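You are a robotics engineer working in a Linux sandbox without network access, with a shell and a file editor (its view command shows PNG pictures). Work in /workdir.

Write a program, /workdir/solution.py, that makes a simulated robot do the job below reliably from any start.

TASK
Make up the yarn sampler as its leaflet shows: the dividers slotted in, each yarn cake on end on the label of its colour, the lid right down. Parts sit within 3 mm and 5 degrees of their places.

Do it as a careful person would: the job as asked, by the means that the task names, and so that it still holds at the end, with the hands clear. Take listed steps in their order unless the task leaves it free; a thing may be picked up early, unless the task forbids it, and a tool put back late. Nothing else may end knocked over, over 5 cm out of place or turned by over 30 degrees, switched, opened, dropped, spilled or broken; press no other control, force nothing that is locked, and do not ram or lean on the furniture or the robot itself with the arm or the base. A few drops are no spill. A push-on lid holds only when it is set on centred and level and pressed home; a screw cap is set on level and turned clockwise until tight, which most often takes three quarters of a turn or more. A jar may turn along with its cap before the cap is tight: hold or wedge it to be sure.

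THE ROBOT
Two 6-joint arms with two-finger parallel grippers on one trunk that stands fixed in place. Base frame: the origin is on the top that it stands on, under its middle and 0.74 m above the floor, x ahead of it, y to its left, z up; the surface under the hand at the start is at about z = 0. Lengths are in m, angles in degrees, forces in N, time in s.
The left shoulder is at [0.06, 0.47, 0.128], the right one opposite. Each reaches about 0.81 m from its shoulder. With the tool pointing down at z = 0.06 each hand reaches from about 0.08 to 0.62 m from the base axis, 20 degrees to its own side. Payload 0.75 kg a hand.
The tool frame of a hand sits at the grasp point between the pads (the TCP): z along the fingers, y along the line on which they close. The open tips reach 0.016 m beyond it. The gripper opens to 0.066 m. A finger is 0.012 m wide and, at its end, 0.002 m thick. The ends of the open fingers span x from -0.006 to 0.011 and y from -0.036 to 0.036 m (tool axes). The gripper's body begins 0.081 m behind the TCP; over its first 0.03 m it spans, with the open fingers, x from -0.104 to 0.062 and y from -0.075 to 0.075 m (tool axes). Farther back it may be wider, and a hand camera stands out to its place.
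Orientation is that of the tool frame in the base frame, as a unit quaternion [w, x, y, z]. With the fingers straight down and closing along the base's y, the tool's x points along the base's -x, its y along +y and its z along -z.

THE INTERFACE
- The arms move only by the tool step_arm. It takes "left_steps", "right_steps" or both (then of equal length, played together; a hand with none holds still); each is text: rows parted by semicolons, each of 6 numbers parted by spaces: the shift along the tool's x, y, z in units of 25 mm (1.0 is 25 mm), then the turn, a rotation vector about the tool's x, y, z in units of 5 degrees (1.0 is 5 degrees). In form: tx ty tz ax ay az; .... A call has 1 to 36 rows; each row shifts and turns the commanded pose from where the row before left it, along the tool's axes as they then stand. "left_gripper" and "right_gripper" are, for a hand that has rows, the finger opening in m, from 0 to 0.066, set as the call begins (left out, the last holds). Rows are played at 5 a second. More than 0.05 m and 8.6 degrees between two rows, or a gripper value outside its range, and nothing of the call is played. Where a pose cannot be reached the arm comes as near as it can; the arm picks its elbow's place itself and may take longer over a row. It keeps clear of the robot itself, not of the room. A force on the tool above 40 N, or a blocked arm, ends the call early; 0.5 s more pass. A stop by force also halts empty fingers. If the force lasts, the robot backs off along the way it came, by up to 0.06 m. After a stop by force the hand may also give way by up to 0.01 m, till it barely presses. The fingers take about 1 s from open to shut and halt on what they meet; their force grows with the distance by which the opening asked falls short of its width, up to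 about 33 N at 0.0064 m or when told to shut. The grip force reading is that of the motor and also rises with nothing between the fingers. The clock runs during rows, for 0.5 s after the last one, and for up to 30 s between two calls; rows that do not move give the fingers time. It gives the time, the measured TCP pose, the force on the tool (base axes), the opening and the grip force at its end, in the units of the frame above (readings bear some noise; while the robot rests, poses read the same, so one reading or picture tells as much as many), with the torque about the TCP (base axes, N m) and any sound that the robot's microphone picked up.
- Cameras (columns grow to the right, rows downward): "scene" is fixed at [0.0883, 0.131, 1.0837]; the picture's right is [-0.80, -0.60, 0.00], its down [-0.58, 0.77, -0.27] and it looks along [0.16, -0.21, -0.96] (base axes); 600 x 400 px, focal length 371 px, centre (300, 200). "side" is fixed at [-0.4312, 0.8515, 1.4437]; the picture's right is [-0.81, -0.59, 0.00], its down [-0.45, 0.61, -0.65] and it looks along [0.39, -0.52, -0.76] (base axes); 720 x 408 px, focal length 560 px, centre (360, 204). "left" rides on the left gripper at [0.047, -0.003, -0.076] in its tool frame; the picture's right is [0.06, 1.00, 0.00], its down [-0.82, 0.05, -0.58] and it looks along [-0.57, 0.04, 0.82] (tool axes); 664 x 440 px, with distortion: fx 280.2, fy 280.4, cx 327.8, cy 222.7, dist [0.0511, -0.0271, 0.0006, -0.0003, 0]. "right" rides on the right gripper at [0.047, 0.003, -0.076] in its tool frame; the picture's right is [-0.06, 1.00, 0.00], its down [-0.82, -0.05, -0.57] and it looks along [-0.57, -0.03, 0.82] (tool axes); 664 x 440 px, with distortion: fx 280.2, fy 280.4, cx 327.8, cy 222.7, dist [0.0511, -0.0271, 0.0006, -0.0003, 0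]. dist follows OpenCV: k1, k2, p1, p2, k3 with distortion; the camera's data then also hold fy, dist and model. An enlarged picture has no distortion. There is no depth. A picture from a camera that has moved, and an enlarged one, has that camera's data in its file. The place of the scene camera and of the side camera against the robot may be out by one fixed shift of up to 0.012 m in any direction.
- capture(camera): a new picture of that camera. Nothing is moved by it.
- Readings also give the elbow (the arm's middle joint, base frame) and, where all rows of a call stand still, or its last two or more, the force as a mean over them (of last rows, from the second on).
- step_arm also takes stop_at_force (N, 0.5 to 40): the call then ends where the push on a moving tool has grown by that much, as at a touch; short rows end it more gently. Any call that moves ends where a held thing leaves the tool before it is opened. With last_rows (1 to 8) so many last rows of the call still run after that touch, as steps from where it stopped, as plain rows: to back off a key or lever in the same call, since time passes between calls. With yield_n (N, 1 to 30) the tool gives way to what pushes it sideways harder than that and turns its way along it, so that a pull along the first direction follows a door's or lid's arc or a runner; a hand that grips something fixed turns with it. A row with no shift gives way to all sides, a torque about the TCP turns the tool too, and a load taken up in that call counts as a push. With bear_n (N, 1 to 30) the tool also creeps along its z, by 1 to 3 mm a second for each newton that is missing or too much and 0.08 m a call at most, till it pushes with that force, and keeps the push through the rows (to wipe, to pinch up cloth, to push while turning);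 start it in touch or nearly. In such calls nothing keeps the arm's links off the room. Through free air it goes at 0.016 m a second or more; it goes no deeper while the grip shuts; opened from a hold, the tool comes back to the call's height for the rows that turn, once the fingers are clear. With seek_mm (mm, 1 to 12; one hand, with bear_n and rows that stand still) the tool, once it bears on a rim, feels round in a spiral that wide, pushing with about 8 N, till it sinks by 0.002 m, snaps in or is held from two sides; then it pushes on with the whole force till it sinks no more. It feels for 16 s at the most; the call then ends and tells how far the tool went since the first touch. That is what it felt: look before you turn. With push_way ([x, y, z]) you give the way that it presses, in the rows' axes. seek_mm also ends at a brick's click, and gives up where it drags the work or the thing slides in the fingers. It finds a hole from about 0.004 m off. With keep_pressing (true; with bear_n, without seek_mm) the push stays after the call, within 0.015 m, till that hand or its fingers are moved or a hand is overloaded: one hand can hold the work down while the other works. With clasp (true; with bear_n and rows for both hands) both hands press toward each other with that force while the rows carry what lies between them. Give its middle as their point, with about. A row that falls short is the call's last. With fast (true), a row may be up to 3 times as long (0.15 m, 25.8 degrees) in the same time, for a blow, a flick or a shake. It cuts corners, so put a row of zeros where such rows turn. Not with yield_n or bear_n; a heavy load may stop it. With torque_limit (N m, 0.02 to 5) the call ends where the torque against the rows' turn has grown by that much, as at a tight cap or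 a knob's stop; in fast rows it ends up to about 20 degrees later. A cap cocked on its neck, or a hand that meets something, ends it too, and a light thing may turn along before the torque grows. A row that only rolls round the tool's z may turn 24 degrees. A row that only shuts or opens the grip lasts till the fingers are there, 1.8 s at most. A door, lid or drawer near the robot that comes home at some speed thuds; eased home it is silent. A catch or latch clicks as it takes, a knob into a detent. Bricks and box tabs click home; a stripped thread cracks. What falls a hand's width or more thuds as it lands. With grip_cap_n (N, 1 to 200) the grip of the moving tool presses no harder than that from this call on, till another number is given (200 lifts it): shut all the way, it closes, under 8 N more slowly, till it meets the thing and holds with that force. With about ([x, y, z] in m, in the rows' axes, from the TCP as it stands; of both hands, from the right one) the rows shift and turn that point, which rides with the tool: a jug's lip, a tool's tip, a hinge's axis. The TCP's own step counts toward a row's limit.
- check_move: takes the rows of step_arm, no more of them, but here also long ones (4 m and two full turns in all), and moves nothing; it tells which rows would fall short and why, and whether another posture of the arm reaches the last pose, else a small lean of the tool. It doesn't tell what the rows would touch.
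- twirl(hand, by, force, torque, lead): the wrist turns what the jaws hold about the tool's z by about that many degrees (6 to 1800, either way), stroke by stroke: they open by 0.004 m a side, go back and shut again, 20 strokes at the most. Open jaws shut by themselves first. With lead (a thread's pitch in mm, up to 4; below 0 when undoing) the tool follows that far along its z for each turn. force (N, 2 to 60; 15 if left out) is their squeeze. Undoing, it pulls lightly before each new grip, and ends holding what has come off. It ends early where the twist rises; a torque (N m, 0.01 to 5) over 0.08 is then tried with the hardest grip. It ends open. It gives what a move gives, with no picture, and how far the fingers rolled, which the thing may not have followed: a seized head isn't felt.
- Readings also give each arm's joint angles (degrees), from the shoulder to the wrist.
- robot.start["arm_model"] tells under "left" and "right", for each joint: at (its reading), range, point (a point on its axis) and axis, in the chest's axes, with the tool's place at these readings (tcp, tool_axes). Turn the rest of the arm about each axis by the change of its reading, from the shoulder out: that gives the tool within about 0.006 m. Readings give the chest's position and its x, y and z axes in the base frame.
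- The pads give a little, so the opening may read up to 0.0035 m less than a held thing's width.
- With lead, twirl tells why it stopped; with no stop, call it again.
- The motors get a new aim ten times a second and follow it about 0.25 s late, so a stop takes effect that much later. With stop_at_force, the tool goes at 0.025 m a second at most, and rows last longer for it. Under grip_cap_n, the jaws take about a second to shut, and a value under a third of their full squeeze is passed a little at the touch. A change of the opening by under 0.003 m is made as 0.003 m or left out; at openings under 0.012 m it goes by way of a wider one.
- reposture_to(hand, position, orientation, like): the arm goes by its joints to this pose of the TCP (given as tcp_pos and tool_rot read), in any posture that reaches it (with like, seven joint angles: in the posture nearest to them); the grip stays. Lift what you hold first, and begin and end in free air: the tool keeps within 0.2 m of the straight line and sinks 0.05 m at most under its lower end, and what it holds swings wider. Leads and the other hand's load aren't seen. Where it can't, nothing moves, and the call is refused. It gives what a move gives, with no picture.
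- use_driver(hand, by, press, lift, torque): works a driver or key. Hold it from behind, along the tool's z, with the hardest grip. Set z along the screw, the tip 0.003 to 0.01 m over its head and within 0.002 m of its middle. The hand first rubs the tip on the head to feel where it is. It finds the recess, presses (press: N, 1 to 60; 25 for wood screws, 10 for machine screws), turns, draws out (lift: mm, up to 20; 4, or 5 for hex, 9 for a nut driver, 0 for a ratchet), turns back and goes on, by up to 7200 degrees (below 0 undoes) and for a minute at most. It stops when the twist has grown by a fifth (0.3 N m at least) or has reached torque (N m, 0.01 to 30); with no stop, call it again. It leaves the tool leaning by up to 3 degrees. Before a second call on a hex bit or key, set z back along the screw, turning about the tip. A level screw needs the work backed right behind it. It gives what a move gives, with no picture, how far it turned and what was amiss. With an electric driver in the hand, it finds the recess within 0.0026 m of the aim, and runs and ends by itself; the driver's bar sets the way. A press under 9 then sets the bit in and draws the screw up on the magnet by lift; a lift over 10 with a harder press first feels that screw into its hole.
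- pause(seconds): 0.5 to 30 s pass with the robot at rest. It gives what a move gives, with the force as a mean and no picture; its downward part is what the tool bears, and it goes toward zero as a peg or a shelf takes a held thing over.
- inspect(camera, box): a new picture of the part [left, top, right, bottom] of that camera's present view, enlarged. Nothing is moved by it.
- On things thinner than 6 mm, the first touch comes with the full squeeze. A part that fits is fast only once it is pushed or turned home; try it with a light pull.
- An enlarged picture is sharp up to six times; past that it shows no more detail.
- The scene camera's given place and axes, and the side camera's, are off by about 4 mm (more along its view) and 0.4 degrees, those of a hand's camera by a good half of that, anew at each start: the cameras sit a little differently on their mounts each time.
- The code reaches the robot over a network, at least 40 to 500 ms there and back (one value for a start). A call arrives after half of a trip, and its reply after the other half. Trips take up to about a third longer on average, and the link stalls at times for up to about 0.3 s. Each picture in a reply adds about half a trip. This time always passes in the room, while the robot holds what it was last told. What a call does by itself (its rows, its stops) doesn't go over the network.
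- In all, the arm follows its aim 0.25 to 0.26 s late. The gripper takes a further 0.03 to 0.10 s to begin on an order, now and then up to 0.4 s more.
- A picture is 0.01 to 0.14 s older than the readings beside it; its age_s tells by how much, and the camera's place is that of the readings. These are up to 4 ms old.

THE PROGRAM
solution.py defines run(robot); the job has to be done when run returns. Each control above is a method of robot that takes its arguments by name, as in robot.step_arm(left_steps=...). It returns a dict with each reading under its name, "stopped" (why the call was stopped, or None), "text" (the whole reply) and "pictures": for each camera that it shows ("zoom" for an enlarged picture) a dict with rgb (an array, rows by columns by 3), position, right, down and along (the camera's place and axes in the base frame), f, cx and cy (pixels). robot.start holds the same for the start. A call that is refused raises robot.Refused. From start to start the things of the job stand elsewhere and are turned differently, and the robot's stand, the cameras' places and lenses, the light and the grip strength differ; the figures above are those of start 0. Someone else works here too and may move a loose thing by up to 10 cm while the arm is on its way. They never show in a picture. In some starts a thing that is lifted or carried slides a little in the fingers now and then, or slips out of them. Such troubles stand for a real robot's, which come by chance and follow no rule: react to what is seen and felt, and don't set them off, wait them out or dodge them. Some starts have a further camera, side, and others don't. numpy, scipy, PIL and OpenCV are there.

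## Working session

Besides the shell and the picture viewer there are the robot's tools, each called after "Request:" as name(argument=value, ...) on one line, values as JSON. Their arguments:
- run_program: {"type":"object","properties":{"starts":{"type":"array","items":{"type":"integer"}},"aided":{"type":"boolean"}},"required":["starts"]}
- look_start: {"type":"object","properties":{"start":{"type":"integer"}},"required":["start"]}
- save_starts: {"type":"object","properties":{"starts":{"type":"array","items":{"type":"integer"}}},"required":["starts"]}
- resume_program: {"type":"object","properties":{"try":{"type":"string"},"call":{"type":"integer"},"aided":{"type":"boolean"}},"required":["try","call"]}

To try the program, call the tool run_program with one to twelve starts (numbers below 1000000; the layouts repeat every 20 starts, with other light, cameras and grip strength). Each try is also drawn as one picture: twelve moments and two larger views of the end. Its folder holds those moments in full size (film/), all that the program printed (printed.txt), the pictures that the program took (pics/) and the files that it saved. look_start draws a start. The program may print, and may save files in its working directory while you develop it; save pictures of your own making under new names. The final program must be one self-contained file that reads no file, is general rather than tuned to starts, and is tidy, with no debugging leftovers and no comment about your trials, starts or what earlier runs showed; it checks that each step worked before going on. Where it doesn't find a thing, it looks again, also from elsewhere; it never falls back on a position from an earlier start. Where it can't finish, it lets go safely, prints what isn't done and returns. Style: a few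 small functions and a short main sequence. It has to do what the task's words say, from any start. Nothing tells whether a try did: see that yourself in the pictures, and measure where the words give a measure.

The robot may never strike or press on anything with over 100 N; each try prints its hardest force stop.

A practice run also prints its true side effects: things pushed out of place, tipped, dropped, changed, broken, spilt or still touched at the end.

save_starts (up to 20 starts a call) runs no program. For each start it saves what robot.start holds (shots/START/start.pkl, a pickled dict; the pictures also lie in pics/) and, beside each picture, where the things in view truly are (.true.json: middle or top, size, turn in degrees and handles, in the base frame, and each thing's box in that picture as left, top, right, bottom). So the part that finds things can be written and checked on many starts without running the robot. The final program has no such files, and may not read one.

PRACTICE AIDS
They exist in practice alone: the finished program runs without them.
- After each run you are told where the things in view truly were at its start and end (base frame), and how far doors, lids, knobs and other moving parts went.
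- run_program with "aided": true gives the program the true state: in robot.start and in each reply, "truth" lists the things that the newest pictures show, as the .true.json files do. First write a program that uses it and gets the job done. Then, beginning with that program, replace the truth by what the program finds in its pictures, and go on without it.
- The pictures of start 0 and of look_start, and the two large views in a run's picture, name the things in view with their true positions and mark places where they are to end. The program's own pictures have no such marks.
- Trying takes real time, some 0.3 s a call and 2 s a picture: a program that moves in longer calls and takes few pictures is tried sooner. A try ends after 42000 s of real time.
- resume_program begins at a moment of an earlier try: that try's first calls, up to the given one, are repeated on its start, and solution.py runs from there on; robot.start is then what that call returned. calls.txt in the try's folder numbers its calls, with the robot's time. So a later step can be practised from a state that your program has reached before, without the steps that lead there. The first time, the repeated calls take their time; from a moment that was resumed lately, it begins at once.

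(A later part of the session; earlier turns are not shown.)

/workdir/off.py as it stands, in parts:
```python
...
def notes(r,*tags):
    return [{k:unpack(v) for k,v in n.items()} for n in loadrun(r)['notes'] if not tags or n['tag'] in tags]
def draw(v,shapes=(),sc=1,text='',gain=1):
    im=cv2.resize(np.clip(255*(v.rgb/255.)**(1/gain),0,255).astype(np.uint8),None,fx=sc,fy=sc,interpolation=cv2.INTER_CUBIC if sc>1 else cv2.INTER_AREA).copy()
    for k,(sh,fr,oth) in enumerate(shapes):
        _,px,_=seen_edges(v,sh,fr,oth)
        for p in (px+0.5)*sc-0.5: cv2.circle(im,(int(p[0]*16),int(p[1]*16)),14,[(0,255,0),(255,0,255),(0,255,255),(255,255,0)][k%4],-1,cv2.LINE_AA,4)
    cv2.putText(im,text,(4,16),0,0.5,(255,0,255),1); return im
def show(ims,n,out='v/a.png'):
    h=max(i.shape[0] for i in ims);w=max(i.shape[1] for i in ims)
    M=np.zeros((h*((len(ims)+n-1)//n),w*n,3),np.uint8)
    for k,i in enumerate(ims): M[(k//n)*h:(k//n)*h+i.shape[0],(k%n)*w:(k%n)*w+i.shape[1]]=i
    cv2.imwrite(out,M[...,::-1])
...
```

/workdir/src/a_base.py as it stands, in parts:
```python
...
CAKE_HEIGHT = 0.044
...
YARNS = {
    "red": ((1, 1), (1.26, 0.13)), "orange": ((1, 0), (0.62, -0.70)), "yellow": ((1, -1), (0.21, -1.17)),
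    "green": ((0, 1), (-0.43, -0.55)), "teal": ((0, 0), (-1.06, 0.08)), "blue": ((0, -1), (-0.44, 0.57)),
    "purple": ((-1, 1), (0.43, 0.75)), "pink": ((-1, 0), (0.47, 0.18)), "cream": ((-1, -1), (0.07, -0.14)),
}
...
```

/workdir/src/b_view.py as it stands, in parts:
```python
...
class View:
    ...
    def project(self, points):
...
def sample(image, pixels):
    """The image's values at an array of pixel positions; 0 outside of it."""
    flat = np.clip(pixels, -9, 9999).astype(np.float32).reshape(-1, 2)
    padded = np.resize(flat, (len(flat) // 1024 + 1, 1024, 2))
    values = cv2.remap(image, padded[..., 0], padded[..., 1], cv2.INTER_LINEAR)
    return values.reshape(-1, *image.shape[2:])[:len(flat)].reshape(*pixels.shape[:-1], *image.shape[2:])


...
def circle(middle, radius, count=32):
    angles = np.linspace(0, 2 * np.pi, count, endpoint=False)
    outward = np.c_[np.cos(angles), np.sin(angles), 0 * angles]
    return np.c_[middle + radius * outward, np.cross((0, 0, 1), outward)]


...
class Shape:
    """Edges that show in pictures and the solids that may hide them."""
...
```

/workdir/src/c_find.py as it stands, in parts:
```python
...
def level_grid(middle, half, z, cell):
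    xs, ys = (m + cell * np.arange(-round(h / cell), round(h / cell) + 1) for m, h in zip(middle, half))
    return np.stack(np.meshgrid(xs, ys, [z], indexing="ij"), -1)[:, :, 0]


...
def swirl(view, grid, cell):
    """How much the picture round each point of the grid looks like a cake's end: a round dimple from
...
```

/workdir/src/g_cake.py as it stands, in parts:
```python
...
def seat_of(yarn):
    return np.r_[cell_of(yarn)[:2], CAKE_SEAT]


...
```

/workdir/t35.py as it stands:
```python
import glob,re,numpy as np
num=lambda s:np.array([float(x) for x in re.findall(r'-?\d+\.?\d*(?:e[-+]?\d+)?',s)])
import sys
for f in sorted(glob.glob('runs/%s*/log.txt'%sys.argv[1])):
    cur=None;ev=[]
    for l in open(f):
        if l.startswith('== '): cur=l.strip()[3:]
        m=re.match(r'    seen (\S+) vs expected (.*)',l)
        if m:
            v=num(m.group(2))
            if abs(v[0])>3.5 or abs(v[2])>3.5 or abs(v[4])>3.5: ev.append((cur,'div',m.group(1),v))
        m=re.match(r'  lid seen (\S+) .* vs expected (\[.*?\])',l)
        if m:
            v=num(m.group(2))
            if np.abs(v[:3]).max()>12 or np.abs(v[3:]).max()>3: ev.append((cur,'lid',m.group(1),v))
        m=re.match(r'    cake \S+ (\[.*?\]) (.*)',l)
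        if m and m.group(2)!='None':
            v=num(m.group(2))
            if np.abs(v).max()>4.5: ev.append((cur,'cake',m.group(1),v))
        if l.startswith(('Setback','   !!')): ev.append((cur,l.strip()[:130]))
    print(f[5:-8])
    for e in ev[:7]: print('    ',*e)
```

Request:
run_program(starts=[401,422,443,464,485,506,527,548,569,590,611,632])

```text
start 401: the program ran to its end; ended at 1147 s after 666 calls; force stops 0; side effects: none; picture: runs/022_start401/film.png
truly, at the start (base frame, m): pale divider middle [0.198, 0.068, 0.027], turned -90.0 degrees; dark divider middle [0.475, 0.068, 0.027], turned -90.0 degrees; pale divider middle [0.198, -0.156, 0.027], turned -90.0 degrees; dark divider middle [0.475, -0.156, 0.027], turned -90.0 degrees; sample cake middle [0.333, -0.383, 0.033], turned -90.0 degrees; sample cake middle [0.415, -0.219, 0.033], turned -50.0 degrees; sample cake middle [0.251, -0.301, 0.033], turned -10.0 degrees; sample cake middle [0.415, -0.383, 0.033], turned 30.0 degrees; sample cake middle [0.251, -0.219, 0.033], turned 70.0 degrees; sample cake middle [0.333, -0.219, 0.033], turned 110.0 degrees; sample cake middle [0.415, -0.301, 0.033], turned 150.0 degrees; sample cake middle [0.251, -0.383, 0.033], turned -170.0 degrees; sample cake middle [0.333, -0.301, 0.033], turned -130.0 degrees; sampler lid middle [0.335, 0.25, 0.041], turned -172.0 degrees; sampler box middle [0.335, -0.044, 0.028], turned -90.0 degrees; sampler board middle [0.34, -0.044, 0.011], turned -90.0 degrees
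truly, at the end (base frame, m): pale divider middle [0.304, -0.045, 0.032], turned -90.0 degrees; dark divider middle [0.334, -0.013, 0.032], turned 0.0 degrees; pale divider middle [0.365, -0.045, 0.032], turned -90.0 degrees; dark divider middle [0.334, -0.077, 0.032], turned -180.0 degrees; sample cake middle [0.395, 0.018, 0.038], turned -66.0 degrees; sample cake middle [0.395, -0.044, 0.038], turned -44.0 degrees; sample cake middle [0.395, -0.108, 0.038], turned -11.0 degrees; sample cake middle [0.335, 0.019, 0.038], turned 57.0 degrees; sample cake middle [0.334, -0.044, 0.038], turned 59.0 degrees; sample cake middle [0.334, -0.108, 0.038], turned 109.0 degrees; sample cake middle [0.274, 0.019, 0.038], turned 166.0 degrees; sample cake middle [0.274, -0.045, 0.038], turned -153.0 degrees; sample cake middle [0.275, -0.109, 0.038], turned -121.0 degrees; sampler lid middle [0.334, -0.045, 0.063], turned 90.0 degrees; finishing basket middle [0.625, 0.725, 0.04], turned -90.0 degrees
The sampler is made up.

start 422: the program ran to its end; ended at 944 s after 594 calls; force stops 0; side effects: none; picture: runs/022_start422/film.png
truly, at the start (base frame, m): pale divider middle [0.198, 0.068, 0.027], turned -90.0 degrees; dark divider middle [0.475, 0.068, 0.027], turned -90.0 degrees; pale divider middle [0.198, -0.156, 0.027], turned -90.0 degrees; dark divider middle [0.475, -0.156, 0.027], turned -90.0 degrees; sample cake middle [0.333, -0.383, 0.033], turned -90.0 degrees; sample cake middle [0.415, -0.219, 0.033], turned -50.0 degrees; sample cake middle [0.251, -0.301, 0.033], turned -10.0 degrees; sample cake middle [0.415, -0.383, 0.033], turned 30.0 degrees; sample cake middle [0.251, -0.219, 0.033], turned 70.0 degrees; sample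 cake middle [0.333, -0.219, 0.033], turned 110.0 degrees; sample cake middle [0.425, -0.302, 0.033], turned -76.0 degrees; sample cake middle [0.251, -0.383, 0.033], turned -170.0 degrees; sample cake middle [0.333, -0.301, 0.033], turned -130.0 degrees; sampler lid middle [0.306, 0.305, 0.041], turned -156.0 degrees; yellow baby jumper middle [0.622, 0.741, 0.029], its own corners (two of the hem, then the upper outer ends) [[0.581, 0.812, 0.006], [0.688, 0.63, 0.009], [0.673, 0.77, 0.008], [0.665, 0.769, 0.005]], the middle of its top edge [0.659, 0.798, 0.019], 21% lying open; finishing basket middle [0.625, 0.725, 0.04], turned -90.0 degrees
truly, at the end (base frame, m): pale divider middle [0.304, -0.045, 0.032], turned -90.0 degrees; dark divider middle [0.334, -0.013, 0.032], turned 0.0 degrees; pale divider middle [0.364, -0.045, 0.032], turned -90.0 degrees; dark divider middle [0.334, -0.077, 0.032], turned 180.0 degrees; sample cake middle [0.394, 0.02, 0.038], turned -66.0 degrees; sample cake middle [0.393, -0.045, 0.038], turned -44.0 degrees; sample cake middle [0.394, -0.108, 0.038], turned -11.0 degrees; sample cake middle [0.334, 0.02, 0.038], turned 54.0 degrees; sample cake middle [0.335, -0.044, 0.038], turned 58.0 degrees; sample cake middle [0.334, -0.109, 0.038], turned 109.0 degrees; sample cake middle [0.274, 0.019, 0.038], turned -59.0 degrees; sample cake middle [0.274, -0.045, 0.038], turned -153.0 degrees; sample cake middle [0.275, -0.109, 0.038], turned -121.0 degrees; sampler lid middle [0.334, -0.045, 0.063], turned 90.0 degrees; yellow baby jumper middle [0.622, 0.741, 0.029], its own corners (two of the hem, then the upper outer ends) [[0.581, 0.812, 0.006], [0.688, 0.63, 0.009], [0.673, 0.77, 0.008], [0.665, 0.769, 0.005]], the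 middle of its top edge [0.659, 0.798, 0.019], 21% lying open; finishing basket middle [0.625, 0.725, 0.04], turned -90.0 degrees
The sampler is made up.

start 443: the program ran to its end; ended at 1006 s after 565 calls; force stops 0; side effects: none; picture: runs/022_start443/film.png
truly, at the start (base frame, m): pale divider middle [0.198, 0.068, 0.027], turned -90.0 degrees; dark divider middle [0.475, 0.068, 0.027], turned -90.0 degrees; pale divider middle [0.198, -0.156, 0.027], turned -90.0 degrees; dark divider middle [0.475, -0.156, 0.027], turned -90.0 degrees; sample cake middle [0.333, -0.383, 0.033], turned -90.0 degrees; sample cake middle [0.415, -0.219, 0.033], turned -50.0 degrees; sample cake middle [0.251, -0.301, 0.033], turned -10.0 degrees; sample cake middle [0.415, -0.383, 0.033], turned 30.0 degrees; sample cake middle [0.251, -0.219, 0.033], turned 70.0 degrees; sample cake middle [0.333, -0.219, 0.033], turned 110.0 degrees; sample cake middle [0.415, -0.301, 0.033], turned 150.0 degrees; sample cake middle [0.251, -0.383, 0.033], turned -170.0 degrees; sample cake middle [0.333, -0.301, 0.033], turned -130.0 degrees; sampler lid middle [0.281, 0.294, 0.041], turned -15.0 degrees; yellow baby jumper middle [0.622, 0.741, 0.029], its own corners (two of the hem, then the upper outer ends) [[0.58, 0.812, 0.006], [0.688, 0.631, 0.009], [0.673, 0.771, 0.008], [0.665, 0.769, 0.005]], the middle of its top edge [0.659, 0.798, 0.019], 21% lying open; finishing basket middle [0.625, 0.725, 0.04], turned -90.0 degrees
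truly, at the end (base frame, m): pale divider middle [0.304, -0.044, 0.032], turned -90.0 degrees; dark divider middle [0.334, -0.012, 0.032], turned 0.0 degrees; pale divider middle [0.364, -0.044, 0.032], turned -90.0 degrees; dark divider middle [0.334, -0.076, 0.032], turned -180.0 degrees; sample cake middle [0.395, 0.022, 0.038], turned -66.0 degrees; sample cake middle [0.394, -0.043, 0.038], turned -43.0 degrees; sample cake middle [0.394, -0.107, 0.038], turned -11.0 degrees; sample cake middle [0.334, 0.021, 0.038], turned 57.0 degrees; sample cake middle [0.334, -0.044, 0.038], turned 60.0 degrees; sample cake middle [0.334, -0.107, 0.038], turned 109.0 degrees; sample cake middle [0.274, 0.021, 0.038], turned 166.0 degrees; sample cake middle [0.274, -0.044, 0.038], turned -152.0 degrees; sample cake middle [0.274, -0.107, 0.038], turned -120.0 degrees; sampler lid middle [0.333, -0.043, 0.063], turned -90.0 degrees; yellow baby jumper middle [0.622, 0.741, 0.029], its own corners (two of the hem, then the upper outer ends) [[0.58, 0.812, 0.006], [0.688, 0.631, 0.009], [0.673, 0.771, 0.008], [0.665, 0.769, 0.005]], the middle of its top edge [0.659, 0.798, 0.019], 21% lying open; finishing basket middle [0.625, 0.725, 0.04], turned -90.0 degrees
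The sampler is made up.

start 464: the program ran to its end; ended at 991 s after 656 calls; force stops 0; side effects: none; picture: runs/022_start464/film.png
truly, at the start (base frame, m): pale divider middle [0.198, 0.068, 0.027], turned -90.0 degrees; dark divider middle [0.475, 0.068, 0.027], turned -90.0 degrees; pale divider middle [0.198, -0.156, 0.027], turned -90.0 degrees; dark divider middle [0.475, -0.156, 0.027], turned -90.0 degrees; sample cake middle [0.333, -0.383, 0.033], turned -90.0 degrees; sample cake middle [0.415, -0.219, 0.033], turned -50.0 degrees; sample cake middle [0.251, -0.301, 0.033], turned -10.0 degrees; sample cake middle [0.415, -0.383, 0.033], turned 30.0 degrees; sample cake middle [0.251, -0.219, 0.033], turned 70.0 degrees; sample cake middle [0.333, -0.219, 0.033], turned 110.0 degrees; sample cake middle [0.415, -0.301, 0.033], turned 150.0 degrees; sample cake middle [0.251, -0.383, 0.033], turned -170.0 degrees; sample cake middle [0.334, -0.317, 0.033], turned 177.0 degrees; sampler lid middle [0.335, 0.221, 0.041], turned -90.0 degrees; sampler box middle [0.335, -0.044, 0.028], turned -90.0 degrees; sampler board middle [0.34, -0.044, 0.011], turned -90.0 degrees
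truly, at the end (base frame, m): pale divider middle [0.365, -0.044, 0.032], turned -90.0 degrees; dark divider middle [0.335, -0.011, 0.032], turned 0.0 degrees; pale divider middle [0.305, -0.044, 0.032], turned -90.0 degrees; dark divider middle [0.335, -0.075, 0.032], turned 180.0 degrees; sample cake middle [0.395, 0.022, 0.038], turned -85.0 degrees; sample cake middle [0.396, -0.042, 0.038], turned -43.0 degrees; sample cake middle [0.394, -0.107, 0.038], turned -11.0 degrees; sample cake middle [0.335, 0.022, 0.038], turned 57.0 degrees; sample cake middle [0.335, -0.043, 0.038], turned 60.0 degrees; sample cake middle [0.334, -0.109, 0.038], turned 109.0 degrees; sample cake middle [0.275, 0.021, 0.038], turned 166.0 degrees; sample cake middle [0.275, -0.043, 0.038], turned -153.0 degrees; sample cake middle [0.275, -0.107, 0.038], turned -171.0 degrees; sampler lid middle [0.335, -0.044, 0.063], turned -90.0 degrees; finishing basket middle [0.625, 0.725, 0.04], turned -90.0 degrees
The sampler is made up.

start 485: the program ran to its end; ended at 1107 s after 619 calls; force stops 0; side effects: none; picture: runs/022_start485/film.png
truly, at the start (base frame, m): pale divider middle [0.198, 0.068, 0.027], turned -90.0 degrees; dark divider middle [0.475, 0.068, 0.027], turned -90.0 degrees; pale divider middle [0.198, -0.156, 0.027], turned -90.0 degrees; dark divider middle [0.475, -0.156, 0.027], turned -90.0 degrees; sample cake middle [0.333, -0.383, 0.033], turned -90.0 degrees; sample cake middle [0.421, -0.206, 0.033], turned 94.0 degrees; sample cake middle [0.251, -0.301, 0.033], turned -10.0 degrees; sample cake middle [0.415, -0.383, 0.033], turned 30.0 degrees; sample cake middle [0.251, -0.219, 0.033], turned 70.0 degrees; sample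 cake middle [0.333, -0.219, 0.033], turned 110.0 degrees; sample cake middle [0.415, -0.301, 0.033], turned 150.0 degrees; sample cake middle [0.251, -0.383, 0.033], turned -170.0 degrees; sample cake middle [0.333, -0.301, 0.033], turned -130.0 degrees; sampler lid middle [0.341, 0.272, 0.041], turned 76.0 degrees; yellow baby jumper middle [0.622, 0.741, 0.029], its own corners (two of the hem, then the upper outer ends) [[0.58, 0.812, 0.006], [0.688, 0.631, 0.009], [0.673, 0.771, 0.008], [0.665, 0.769, 0.005]], the middle of its top edge [0.659, 0.798, 0.019], 21% lying open; finishing basket middle [0.625, 0.725, 0.04], turned -90.0 degrees
truly, at the end (base frame, m): pale divider middle [0.304, -0.044, 0.032], turned -90.0 degrees; dark divider middle [0.334, -0.012, 0.032], turned 0.0 degrees; pale divider middle [0.364, -0.045, 0.032], turned -90.0 degrees; dark divider middle [0.334, -0.076, 0.032], turned 180.0 degrees; sample cake middle [0.394, 0.019, 0.038], turned -67.0 degrees; sample cake middle [0.394, -0.044, 0.038], turned 99.0 degrees; sample cake middle [0.395, -0.108, 0.038], turned -14.0 degrees; sample cake middle [0.335, 0.019, 0.038], turned 57.0 degrees; sample cake middle [0.334, -0.045, 0.038], turned 74.0 degrees; sample cake middle [0.334, -0.108, 0.038], turned 109.0 degrees; sample cake middle [0.273, 0.02, 0.038], turned 166.0 degrees; sample cake middle [0.274, -0.044, 0.038], turned -152.0 degrees; sample cake middle [0.274, -0.109, 0.038], turned -121.0 degrees; sampler lid middle [0.334, -0.044, 0.063], turned 90.0 degrees; yellow baby jumper middle [0.622, 0.741, 0.029], its own corners (two of the hem, then the upper outer ends) [[0.58, 0.812, 0.006], [0.688, 0.631, 0.009], [0.673, 0.771, 0.008], [0.665, 0.769, 0.005]], the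 middle of its top edge [0.659, 0.798, 0.019], 21% lying open; finishing basket middle [0.625, 0.725, 0.04], turned -90.0 degrees
Setback: the teal cake is not where it should be
The sampler is made up.

start 506: the program ran to its end; ended at 996 s after 599 calls; force stops 0; side effects: none; picture: runs/022_start506/film.png
truly, at the start (base frame, m): pale divider middle [0.198, 0.068, 0.027], turned -90.0 degrees; dark divider middle [0.475, 0.068, 0.027], turned -90.0 degrees; pale divider middle [0.198, -0.156, 0.027], turned -90.0 degrees; dark divider middle [0.475, -0.156, 0.027], turned -90.0 degrees; sample cake middle [0.333, -0.383, 0.033], turned -90.0 degrees; sample cake middle [0.415, -0.219, 0.033], turned -50.0 degrees; sample cake middle [0.251, -0.301, 0.033], turned -10.0 degrees; sample cake middle [0.415, -0.383, 0.033], turned 30.0 degrees; sample cake middle [0.251, -0.219, 0.033], turned 70.0 degrees; sample cake middle [0.333, -0.219, 0.033], turned 110.0 degrees; sample cake middle [0.415, -0.301, 0.033], turned 150.0 degrees; sample cake middle [0.251, -0.383, 0.033], turned -170.0 degrees; sample cake middle [0.333, -0.301, 0.033], turned -130.0 degrees; sampler lid middle [0.386, 0.274, 0.041], turned 92.0 degrees; sampler box middle [0.335, -0.044, 0.028], turned -90.0 degrees; sampler board middle [0.34, -0.044, 0.011], turned -90.0 degrees
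truly, at the end (base frame, m): pale divider middle [0.365, -0.045, 0.032], turned -90.0 degrees; dark divider middle [0.334, -0.013, 0.032], turned 0.0 degrees; pale divider middle [0.304, -0.045, 0.032], turned -90.0 degrees; dark divider middle [0.334, -0.077, 0.032], turned -180.0 degrees; sample cake middle [0.394, 0.019, 0.038], turned -66.0 degrees; sample cake middle [0.396, -0.043, 0.038], turned -43.0 degrees; sample cake middle [0.395, -0.109, 0.038], turned -10.0 degrees; sample cake middle [0.334, 0.019, 0.038], turned 57.0 degrees; sample cake middle [0.335, -0.043, 0.038], turned 60.0 degrees; sample cake middle [0.334, -0.109, 0.038], turned 110.0 degrees; sample cake middle [0.275, 0.02, 0.038], turned 167.0 degrees; sample cake middle [0.275, -0.045, 0.038], turned -151.0 degrees; sample cake middle [0.275, -0.108, 0.038], turned -120.0 degrees; sampler lid middle [0.334, -0.044, 0.063], turned 90.0 degrees; yellow baby jumper middle [0.622, 0.741, 0.029], its own corners (two of the hem, then the upper outer ends) [[0.581, 0.812, 0.006], [0.688, 0.63, 0.009], [0.673, 0.77, 0.008], [0.665, 0.769, 0.005]], the middle of its top edge [0.659, 0.798, 0.019], 21% lying open; finishing basket middle [0.625, 0.725, 0.04], turned -90.0 degrees
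The sampler is made up.

start 527: the program ran to its end; ended at 1031 s after 608 calls; force stops 0; side effects: none; picture: runs/022_start527/film.png
truly, at the start (base frame, m): pale divider middle [0.198, 0.068, 0.027], turned -90.0 degrees; dark divider middle [0.475, 0.068, 0.027], turned -90.0 degrees; pale divider middle [0.198, -0.156, 0.027], turned -90.0 degrees; dark divider middle [0.475, -0.156, 0.027], turned -90.0 degrees; sample cake middle [0.333, -0.383, 0.033], turned -90.0 degrees; sample cake middle [0.415, -0.219, 0.033], turned -50.0 degrees; sample cake middle [0.251, -0.301, 0.033], turned -10.0 degrees; sample cake middle [0.415, -0.383, 0.033], turned 30.0 degrees; sample cake middle [0.251, -0.219, 0.033], turned 70.0 degrees; sample cake middle [0.333, -0.219, 0.033], turned 110.0 degrees; sample cake middle [0.415, -0.301, 0.033], turned 150.0 degrees; sample cake middle [0.251, -0.383, 0.033], turned -170.0 degrees; sample cake middle [0.333, -0.301, 0.033], turned -130.0 degrees; sampler lid middle [0.351, 0.294, 0.041], turned 96.0 degrees; finishing basket middle [0.625, 0.725, 0.04], turned -90.0 degrees; yellow baby jumper middle [0.622, 0.741, 0.029], its own corners (two of the hem, then the upper outer ends) [[0.58, 0.812, 0.006], [0.688, 0.631, 0.009], [0.673, 0.771, 0.008], [0.665, 0.769, 0.005]], the middle of its top edge [0.659, 0.798, 0.019], 21% lying open
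truly, at the end (base frame, m): pale divider middle [0.364, -0.043, 0.032], turned -90.0 degrees; dark divider middle [0.334, -0.011, 0.032], turned 0.0 degrees; pale divider middle [0.305, -0.043, 0.032], turned -90.0 degrees; dark divider middle [0.334, -0.075, 0.032], turned 180.0 degrees; sample cake middle [0.393, 0.021, 0.038], turned -64.0 degrees; sample cake middle [0.393, -0.044, 0.038], turned -44.0 degrees; sample cake middle [0.394, -0.106, 0.038], turned -11.0 degrees; sample cake middle [0.334, 0.021, 0.038], turned 53.0 degrees; sample cake middle [0.334, -0.043, 0.038], turned 58.0 degrees; sample cake middle [0.334, -0.107, 0.038], turned 102.0 degrees; sample cake middle [0.276, 0.022, 0.038], turned 166.0 degrees; sample cake middle [0.275, -0.043, 0.038], turned -153.0 degrees; sample cake middle [0.274, -0.107, 0.038], turned -121.0 degrees; sampler lid middle [0.351, 0.294, 0.041], turned 96.0 degrees; yellow baby jumper middle [0.622, 0.741, 0.029], its own corners (two of the hem, then the upper outer ends) [[0.58, 0.812, 0.006], [0.688, 0.631, 0.009], [0.673, 0.771, 0.008], [0.665, 0.769, 0.005]], the middle of its top edge [0.659, 0.798, 0.019], 21% lying open; finishing basket middle [0.625, 0.725, 0.04], turned -90.0 degrees
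Setback: the blue cake is not where it should be
Setback: the cream cake is not where it should be
Setback: the cream cake is not where it should be
Setback: the cream cake is not where it should be
Setback: the cream cake is not where it should be
Not done: the cream cake, the check of the cakes, the lid

start 548: the program ran to its end; ended at 1238 s after 700 calls; force stops 0; side effects: none; picture: runs/022_start548/film.png
truly, at the start (base frame, m): pale divider middle [0.198, 0.068, 0.027], turned -90.0 degrees; dark divider middle [0.475, 0.068, 0.027], turned -90.0 degrees; pale divider middle [0.198, -0.156, 0.027], turned -90.0 degrees; dark divider middle [0.475, -0.156, 0.027], turned -90.0 degrees; sample cake middle [0.333, -0.383, 0.033], turned -90.0 degrees; sample cake middle [0.415, -0.219, 0.033], turned -50.0 degrees; sample cake middle [0.251, -0.301, 0.033], turned -10.0 degrees; sample cake middle [0.415, -0.383, 0.033], turned 30.0 degrees; sample cake middle [0.251, -0.219, 0.033], turned 70.0 degrees; sample cake middle [0.333, -0.219, 0.033], turned 110.0 degrees; sample cake middle [0.415, -0.301, 0.033], turned 150.0 degrees; sample cake middle [0.251, -0.383, 0.033], turned -170.0 degrees; sample cake middle [0.333, -0.301, 0.033], turned -130.0 degrees; sampler lid middle [0.335, 0.221, 0.041], turned -90.0 degrees; yellow baby jumper middle [0.622, 0.741, 0.029], its own corners (two of the hem, then the upper outer ends) [[0.58, 0.812, 0.006], [0.688, 0.631, 0.009], [0.673, 0.771, 0.008], [0.665, 0.769, 0.005]], the middle of its top edge [0.659, 0.798, 0.019], 21% lying open; finishing basket middle [0.625, 0.725, 0.04], turned -90.0 degrees
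truly, at the end (base frame, m): pale divider middle [0.304, -0.045, 0.032], turned -90.0 degrees; dark divider middle [0.334, -0.012, 0.032], turned 0.0 degrees; pale divider middle [0.364, -0.045, 0.032], turned -90.0 degrees; dark divider middle [0.334, -0.076, 0.032], turned -180.0 degrees; sample cake middle [0.395, 0.019, 0.038], turned -65.0 degrees; sample cake middle [0.395, -0.043, 0.038], turned -42.0 degrees; sample cake middle [0.394, -0.108, 0.038], turned -10.0 degrees; sample cake middle [0.333, 0.02, 0.038], turned 58.0 degrees; sample cake middle [0.335, -0.044, 0.038], turned 59.0 degrees; sample cake middle [0.334, -0.107, 0.038], turned 109.0 degrees; sample cake middle [0.274, 0.019, 0.038], turned 167.0 degrees; sample cake middle [0.274, -0.044, 0.038], turned -152.0 degrees; sample cake middle [0.276, -0.108, 0.038], turned -120.0 degrees; sampler lid middle [0.334, -0.044, 0.063], turned -90.0 degrees; yellow baby jumper middle [0.622, 0.741, 0.029], its own corners (two of the hem, then the upper outer ends) [[0.58, 0.812, 0.006], [0.688, 0.631, 0.009], [0.673, 0.771, 0.008], [0.665, 0.769, 0.005]], the middle of its top edge [0.659, 0.798, 0.019], 21% lying open; finishing basket middle [0.625, 0.725, 0.04], turned -90.0 degrees
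The sampler is made up.

start 569: the program ran to its end; ended at 1038 s after 624 calls; force stops 0; side effects: none; picture: runs/022_start569/film.png
truly, at the start (base frame, m): pale divider middle [0.198, 0.068, 0.027], turned -90.0 degrees; dark divider middle [0.475, 0.068, 0.027], turned -90.0 degrees; pale divider middle [0.198, -0.156, 0.027], turned -90.0 degrees; dark divider middle [0.475, -0.156, 0.027], turned -90.0 degrees; sample cake middle [0.333, -0.383, 0.033], turned -90.0 degrees; sample cake middle [0.42, -0.207, 0.033], turned 86.0 degrees; sample cake middle [0.251, -0.301, 0.033], turned -10.0 degrees; sample cake middle [0.415, -0.383, 0.033], turned 30.0 degrees; sample cake middle [0.24, -0.2, 0.033], turned -90.0 degrees; sample cake middle [0.333, -0.219, 0.033], turned 110.0 degrees; sample cake middle [0.415, -0.301, 0.033], turned 150.0 degrees; sample cake middle [0.251, -0.383, 0.033], turned -170.0 degrees; sample cake middle [0.333, -0.301, 0.033], turned -130.0 degrees; sampler lid middle [0.337, 0.253, 0.041], turned -83.0 degrees; sampler box middle [0.335, -0.044, 0.028], turned -90.0 degrees; sampler board middle [0.34, -0.044, 0.011], turned -90.0 degrees
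truly, at the end (base frame, m): pale divider middle [0.304, -0.045, 0.032], turned -90.0 degrees; dark divider middle [0.334, -0.012, 0.032], turned 0.0 degrees; pale divider middle [0.364, -0.045, 0.032], turned -90.0 degrees; dark divider middle [0.334, -0.076, 0.032], turned -180.0 degrees; sample cake middle [0.395, 0.02, 0.038], turned -66.0 degrees; sample cake middle [0.395, -0.043, 0.038], turned 94.0 degrees; sample cake middle [0.395, -0.108, 0.038], turned -9.0 degrees; sample cake middle [0.334, 0.02, 0.038], turned 58.0 degrees; sample cake middle [0.335, -0.043, 0.038], turned -104.0 degrees; sample cake middle [0.334, -0.107, 0.038], turned 110.0 degrees; sample cake middle [0.276, 0.021, 0.038], turned 166.0 degrees; sample cake middle [0.274, -0.044, 0.038], turned -151.0 degrees; sample cake middle [0.275, -0.108, 0.038], turned -120.0 degrees; sampler lid middle [0.334, -0.044, 0.063], turned -90.0 degrees; finishing basket middle [0.625, 0.725, 0.04], turned -90.0 degrees
The sampler is made up.

start 590: the program ran to its end; ended at 954 s after 592 calls; force stops 0; side effects: none; picture: runs/022_start590/film.png
truly, at the start (base frame, m): pale divider middle [0.198, 0.068, 0.027], turned -90.0 degrees; dark divider middle [0.475, 0.068, 0.027], turned -90.0 degrees; pale divider middle [0.198, -0.156, 0.027], turned -90.0 degrees; dark divider middle [0.475, -0.156, 0.027], turned -90.0 degrees; sample cake middle [0.333, -0.383, 0.033], turned -90.0 degrees; sample cake middle [0.415, -0.219, 0.033], turned -50.0 degrees; sample cake middle [0.251, -0.301, 0.033], turned -10.0 degrees; sample cake middle [0.415, -0.383, 0.033], turned 30.0 degrees; sample cake middle [0.251, -0.219, 0.033], turned 70.0 degrees; sample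 cake middle [0.333, -0.219, 0.033], turned 110.0 degrees; sample cake middle [0.415, -0.301, 0.033], turned 150.0 degrees; sample cake middle [0.251, -0.383, 0.033], turned -170.0 degrees; sample cake middle [0.333, -0.301, 0.033], turned -130.0 degrees; sampler lid middle [0.355, 0.209, 0.041], turned 89.0 degrees; sampler box middle [0.335, -0.044, 0.028], turned -90.0 degrees; sampler board middle [0.34, -0.044, 0.011], turned -90.0 degrees
truly, at the end (base frame, m): pale divider middle [0.364, -0.044, 0.032], turned -90.0 degrees; dark divider middle [0.334, -0.011, 0.032], turned 0.0 degrees; pale divider middle [0.304, -0.044, 0.032], turned -90.0 degrees; dark divider middle [0.334, -0.075, 0.032], turned -180.0 degrees; sample cake middle [0.393, 0.02, 0.038], turned -67.0 degrees; sample cake middle [0.393, -0.042, 0.038], turned -43.0 degrees; sample cake middle [0.394, -0.107, 0.038], turned -14.0 degrees; sample cake middle [0.334, 0.021, 0.038], turned 57.0 degrees; sample cake middle [0.335, -0.043, 0.038], turned 58.0 degrees; sample cake middle [0.334, -0.107, 0.038], turned 109.0 degrees; sample cake middle [0.275, 0.022, 0.038], turned 166.0 degrees; sample cake middle [0.274, -0.043, 0.038], turned -153.0 degrees; sample cake middle [0.274, -0.107, 0.038], turned -121.0 degrees; sampler lid middle [0.334, -0.043, 0.063], turned 90.0 degrees; yellow baby jumper middle [0.622, 0.741, 0.029], its own corners (two of the hem, then the upper outer ends) [[0.58, 0.812, 0.006], [0.688, 0.631, 0.009], [0.673, 0.771, 0.008], [0.665, 0.769, 0.005]], the middle of its top edge [0.659, 0.798, 0.019], 21% lying open; finishing basket middle [0.625, 0.725, 0.04], turned -90.0 degrees
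The sampler is made up.

start 611: the program ran to its end; ended at 1196 s after 684 calls; force stops 0; side effects: none; picture: runs/022_start611/film.png
truly, at the start (base frame, m): pale divider middle [0.198, 0.068, 0.027], turned -90.0 degrees; dark divider middle [0.475, 0.068, 0.027], turned -90.0 degrees; pale divider middle [0.198, -0.156, 0.027], turned -90.0 degrees; dark divider middle [0.475, -0.156, 0.027], turned -90.0 degrees; sample cake middle [0.333, -0.383, 0.033], turned -90.0 degrees; sample cake middle [0.415, -0.219, 0.033], turned -50.0 degrees; sample cake middle [0.251, -0.301, 0.033], turned -10.0 degrees; sample cake middle [0.415, -0.383, 0.033], turned 30.0 degrees; sample cake middle [0.251, -0.219, 0.033], turned 70.0 degrees; sample cake middle [0.333, -0.219, 0.033], turned 110.0 degrees; sample cake middle [0.415, -0.301, 0.033], turned 150.0 degrees; sample cake middle [0.251, -0.383, 0.033], turned -170.0 degrees; sample cake middle [0.333, -0.301, 0.033], turned -130.0 degrees; sampler lid middle [0.36, 0.318, 0.041], turned 42.0 degrees; finishing basket middle [0.625, 0.725, 0.04], turned -90.0 degrees; yellow baby jumper middle [0.622, 0.741, 0.029], its own corners (two of the hem, then the upper outer ends) [[0.58, 0.812, 0.006], [0.688, 0.631, 0.009], [0.673, 0.771, 0.008], [0.665, 0.769, 0.005]], the middle of its top edge [0.659, 0.798, 0.019], 21% lying open
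truly, at the end (base frame, m): pale divider middle [0.366, -0.043, 0.032], turned -90.0 degrees; dark divider middle [0.335, -0.011, 0.032], turned 0.0 degrees; pale divider middle [0.305, -0.043, 0.032], turned -90.0 degrees; dark divider middle [0.335, -0.075, 0.032], turned -180.0 degrees; sample cake middle [0.394, 0.02, 0.038], turned -68.0 degrees; sample cake middle [0.397, -0.043, 0.038], turned -44.0 degrees; sample cake middle [0.395, -0.108, 0.038], turned -12.0 degrees; sample cake middle [0.334, 0.02, 0.038], turned 55.0 degrees; sample cake middle [0.335, -0.044, 0.038], turned 58.0 degrees; sample cake middle [0.335, -0.107, 0.038], turned 109.0 degrees; sample cake middle [0.276, 0.02, 0.038], turned 171.0 degrees; sample cake middle [0.275, -0.043, 0.038], turned -155.0 degrees; sample cake middle [0.275, -0.107, 0.038], turned -122.0 degrees; sampler lid middle [0.36, 0.318, 0.041], turned 42.0 degrees; yellow baby jumper middle [0.622, 0.741, 0.029], its own corners (two of the hem, then the upper outer ends) [[0.58, 0.812, 0.006], [0.688, 0.631, 0.009], [0.673, 0.771, 0.008], [0.665, 0.769, 0.005]], the middle of its top edge [0.659, 0.798, 0.019], 21% lying open; finishing basket middle [0.625, 0.725, 0.04], turned -90.0 degrees
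Setback: the purple cake is not where it should be
Setback: the purple cake is nowhere to be seen
Setback: the purple cake is nowhere to be seen
Setback: the purple cake is nowhere to be seen
Setback: the purple cake is nowhere to be seen
Not done: the check of the cakes, the lid

start 632: the program ran to its end; ended at 999 s after 579 calls; force stops 0; side effects: none; picture: runs/022_start632/film.png
truly, at the start (base frame, m): pale divider middle [0.198, 0.068, 0.027], turned -90.0 degrees; dark divider middle [0.475, 0.068, 0.027], turned -90.0 degrees; pale divider middle [0.198, -0.156, 0.027], turned -90.0 degrees; dark divider middle [0.475, -0.156, 0.027], turned -90.0 degrees; sample cake middle [0.333, -0.383, 0.033], turned -90.0 degrees; sample cake middle [0.415, -0.219, 0.033], turned -50.0 degrees; sample cake middle [0.251, -0.301, 0.033], turned -10.0 degrees; sample cake middle [0.415, -0.383, 0.033], turned 30.0 degrees; sample cake middle [0.251, -0.219, 0.033], turned 70.0 degrees; sample cake middle [0.333, -0.219, 0.033], turned 110.0 degrees; sample cake middle [0.415, -0.301, 0.033], turned 150.0 degrees; sample cake middle [0.251, -0.383, 0.033], turned -170.0 degrees; sample cake middle [0.333, -0.301, 0.033], turned -130.0 degrees; sampler lid middle [0.333, 0.32, 0.041], turned 92.0 degrees; sampler box middle [0.335, -0.044, 0.028], turned -90.0 degrees; sampler board middle [0.34, -0.044, 0.011], turned -90.0 degrees
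truly, at the end (base frame, m): pale divider middle [0.364, -0.044, 0.032], turned -90.0 degrees; dark divider middle [0.334, -0.012, 0.032], turned 0.0 degrees; pale divider middle [0.305, -0.044, 0.032], turned -90.0 degrees; dark divider middle [0.334, -0.076, 0.032], turned -180.0 degrees; sample cake middle [0.393, 0.021, 0.038], turned -67.0 degrees; sample cake middle [0.395, -0.043, 0.038], turned -42.0 degrees; sample cake middle [0.393, -0.107, 0.038], turned -10.0 degrees; sample cake middle [0.334, 0.019, 0.038], turned 58.0 degrees; sample cake middle [0.334, -0.043, 0.038], turned 59.0 degrees; sample cake middle [0.334, -0.107, 0.038], turned 110.0 degrees; sample cake middle [0.275, 0.02, 0.038], turned 167.0 degrees; sample cake middle [0.274, -0.045, 0.038], turned -152.0 degrees; sample cake middle [0.274, -0.107, 0.038], turned -120.0 degrees; sampler lid middle [0.334, -0.044, 0.063], turned 90.0 degrees; yellow baby jumper middle [0.622, 0.741, 0.029], its own corners (two of the hem, then the upper outer ends) [[0.58, 0.812, 0.006], [0.688, 0.631, 0.009], [0.673, 0.771, 0.008], [0.665, 0.769, 0.005]], the middle of its top edge [0.659, 0.798, 0.019], 21% lying open; finishing basket middle [0.625, 0.725, 0.04], turned -90.0 degrees
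The sampler is made up.
```

```bash
cd /workdir && python t35.py 022; cat > t37.py <<'E'
from off import *
ims=[]
for r in ['022_start485','022_start527','022_start611']:
    k=0
    for n in notes(r,'cake'):
        if n['seen'] is None and k<3:
            k+=1
            v=n['view'];foot=n['foot']
            grid=level_grid(foot,(0.035,0.035),foot[2]+CAKE_HEIGHT-0.0005,0.0004)
            sc=swirl(v,grid,0.0004); p=np.unravel_index(sc.argmax(),sc.shape); top=grid[p]
            tint=np.median(sample(v.tint,v.project(circle(top,0.013)[:,:3])),0)
            print(r,n['yarn'],foot*1e3,'score %.2f'%sc.max(),(top-foot)*1e3,tint,YARNS[n['yarn']][1])
            ims.append(draw(v,[(Shape([circle(foot+(0,0,CAKE_HEIGHT),0.025),circle(top,0.008)]),np.eye(4),[])],1,text=r+n['yarn']))
n=notes('022_start611','survey')
for m in n[-9:]: print(len(m['views']),list(m['cakes']))
v=n[-2]['views'][1]
ims.append(draw(v,text='survey'))
foot=seat_of('purple')
grid=level_grid(foot,(0.035,0.035),foot[2]+CAKE_HEIGHT-0.0005,0.001)
sc=swirl(v,grid,0.001); p=np.unravel_index(sc.argmax(),sc.shape); top=grid[p]
print('score %.2f'%sc.max(),(top-foot)*1e3,np.median(sample(v.tint,v.project(circle(top,0.013)[:,:3])),0))
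ims+= [draw(v) for v in n[-1]['views'][:2]]
show(ims,3)
E
python t37.py
```

```text
022_start401
     the purple cake 473 cake [-59.81  62.09  60.22] [-0.8  0.  -6. ]
     the lid 579 lid 0.72 [-0.03  2.62 -0.28  3.04  0.32  0.  ]
022_start422
     a pale divider 88 div 0.88 [-0.35 -0.15 -3.81 -0.32  0.32  0.24]
022_start443
022_start464
     the lid 595 lid 0.86 [-0.19  3.59 -0.32  4.32  0.28 -0.15]
022_start485
     the teal cake 415 Setback: the teal cake is not where it should be
022_start506
022_start527
     the green cake 349 cake [-1.22 63.92 62.01] [ 0.  -0.4 -6. ]
     the blue cake 405 Setback: the blue cake is not where it should be
     the cream cake 496 Setback: the cream cake is not where it should be
     the cream cake 496 Setback: the cream cake is not where it should be
     the cream cake 496 Setback: the cream cake is not where it should be
     the cream cake 496 Setback: the cream cake is not where it should be
022_start548
022_start569
022_start590
022_start611
     the purple cake 453 Setback: the purple cake is not where it should be
     the check of the cakes 600 Setback: the purple cake is nowhere to be seen
     the check of the cakes 600 Setback: the purple cake is nowhere to be seen
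     the check of the cakes 600 Setback: the purple cake is nowhere to be seen
     the check of the cakes 600 Setback: the purple cake is nowhere to be seen
022_start632
022_start485 teal [ -83. -174.    0.] score 0.14 [ -8.4 -28.8  43.5] [-0.07  0.04] (-1.06, 0.08)
022_start527 blue [  -1.4 -175.6    0. ] score 0.17 [-10.  -32.4  43.5] [-0.07  0.04] (-0.44, 0.57)
022_start527 cream [ 0.  64.8  5.1] score 0.61 [ 0.4  0.4 43.5] [-0.47 -0.53] (0.07, -0.14)
022_start527 cream [ -0.2 -64.8   5.1] score 0.61 [-0.4  0.  43.5] [-0.43  0.6 ] (0.07, -0.14)
022_start611 purple [  80.6 -256.4    0. ] score 0.11 [ 20.8 -14.   43.5] [-0.06  0.02] (0.43, 0.75)
3 ['green', 'yellow', 'pink', 'cream', 'teal', 'red', 'orange', 'blue']
3 ['green', 'yellow', 'pink', 'cream', 'red', 'teal', 'orange', 'blue']
4 ['cream', 'pink']
3 ['green', 'yellow', 'pink', 'cream', 'red', 'teal', 'blue', 'orange']
3 ['green', 'yellow', 'pink', 'cream', 'red', 'teal', 'orange', 'blue']
4 ['cream', 'pink']
3 ['green', 'yellow', 'cream', 'pink', 'red', 'teal', 'orange', 'blue']
3 ['green', 'yellow', 'pink', 'cream', 'red', 'teal', 'orange', 'blue']
4 ['pink']
score 0.23 [ 1.  -1.  43.5] [0.47 0.72]
```

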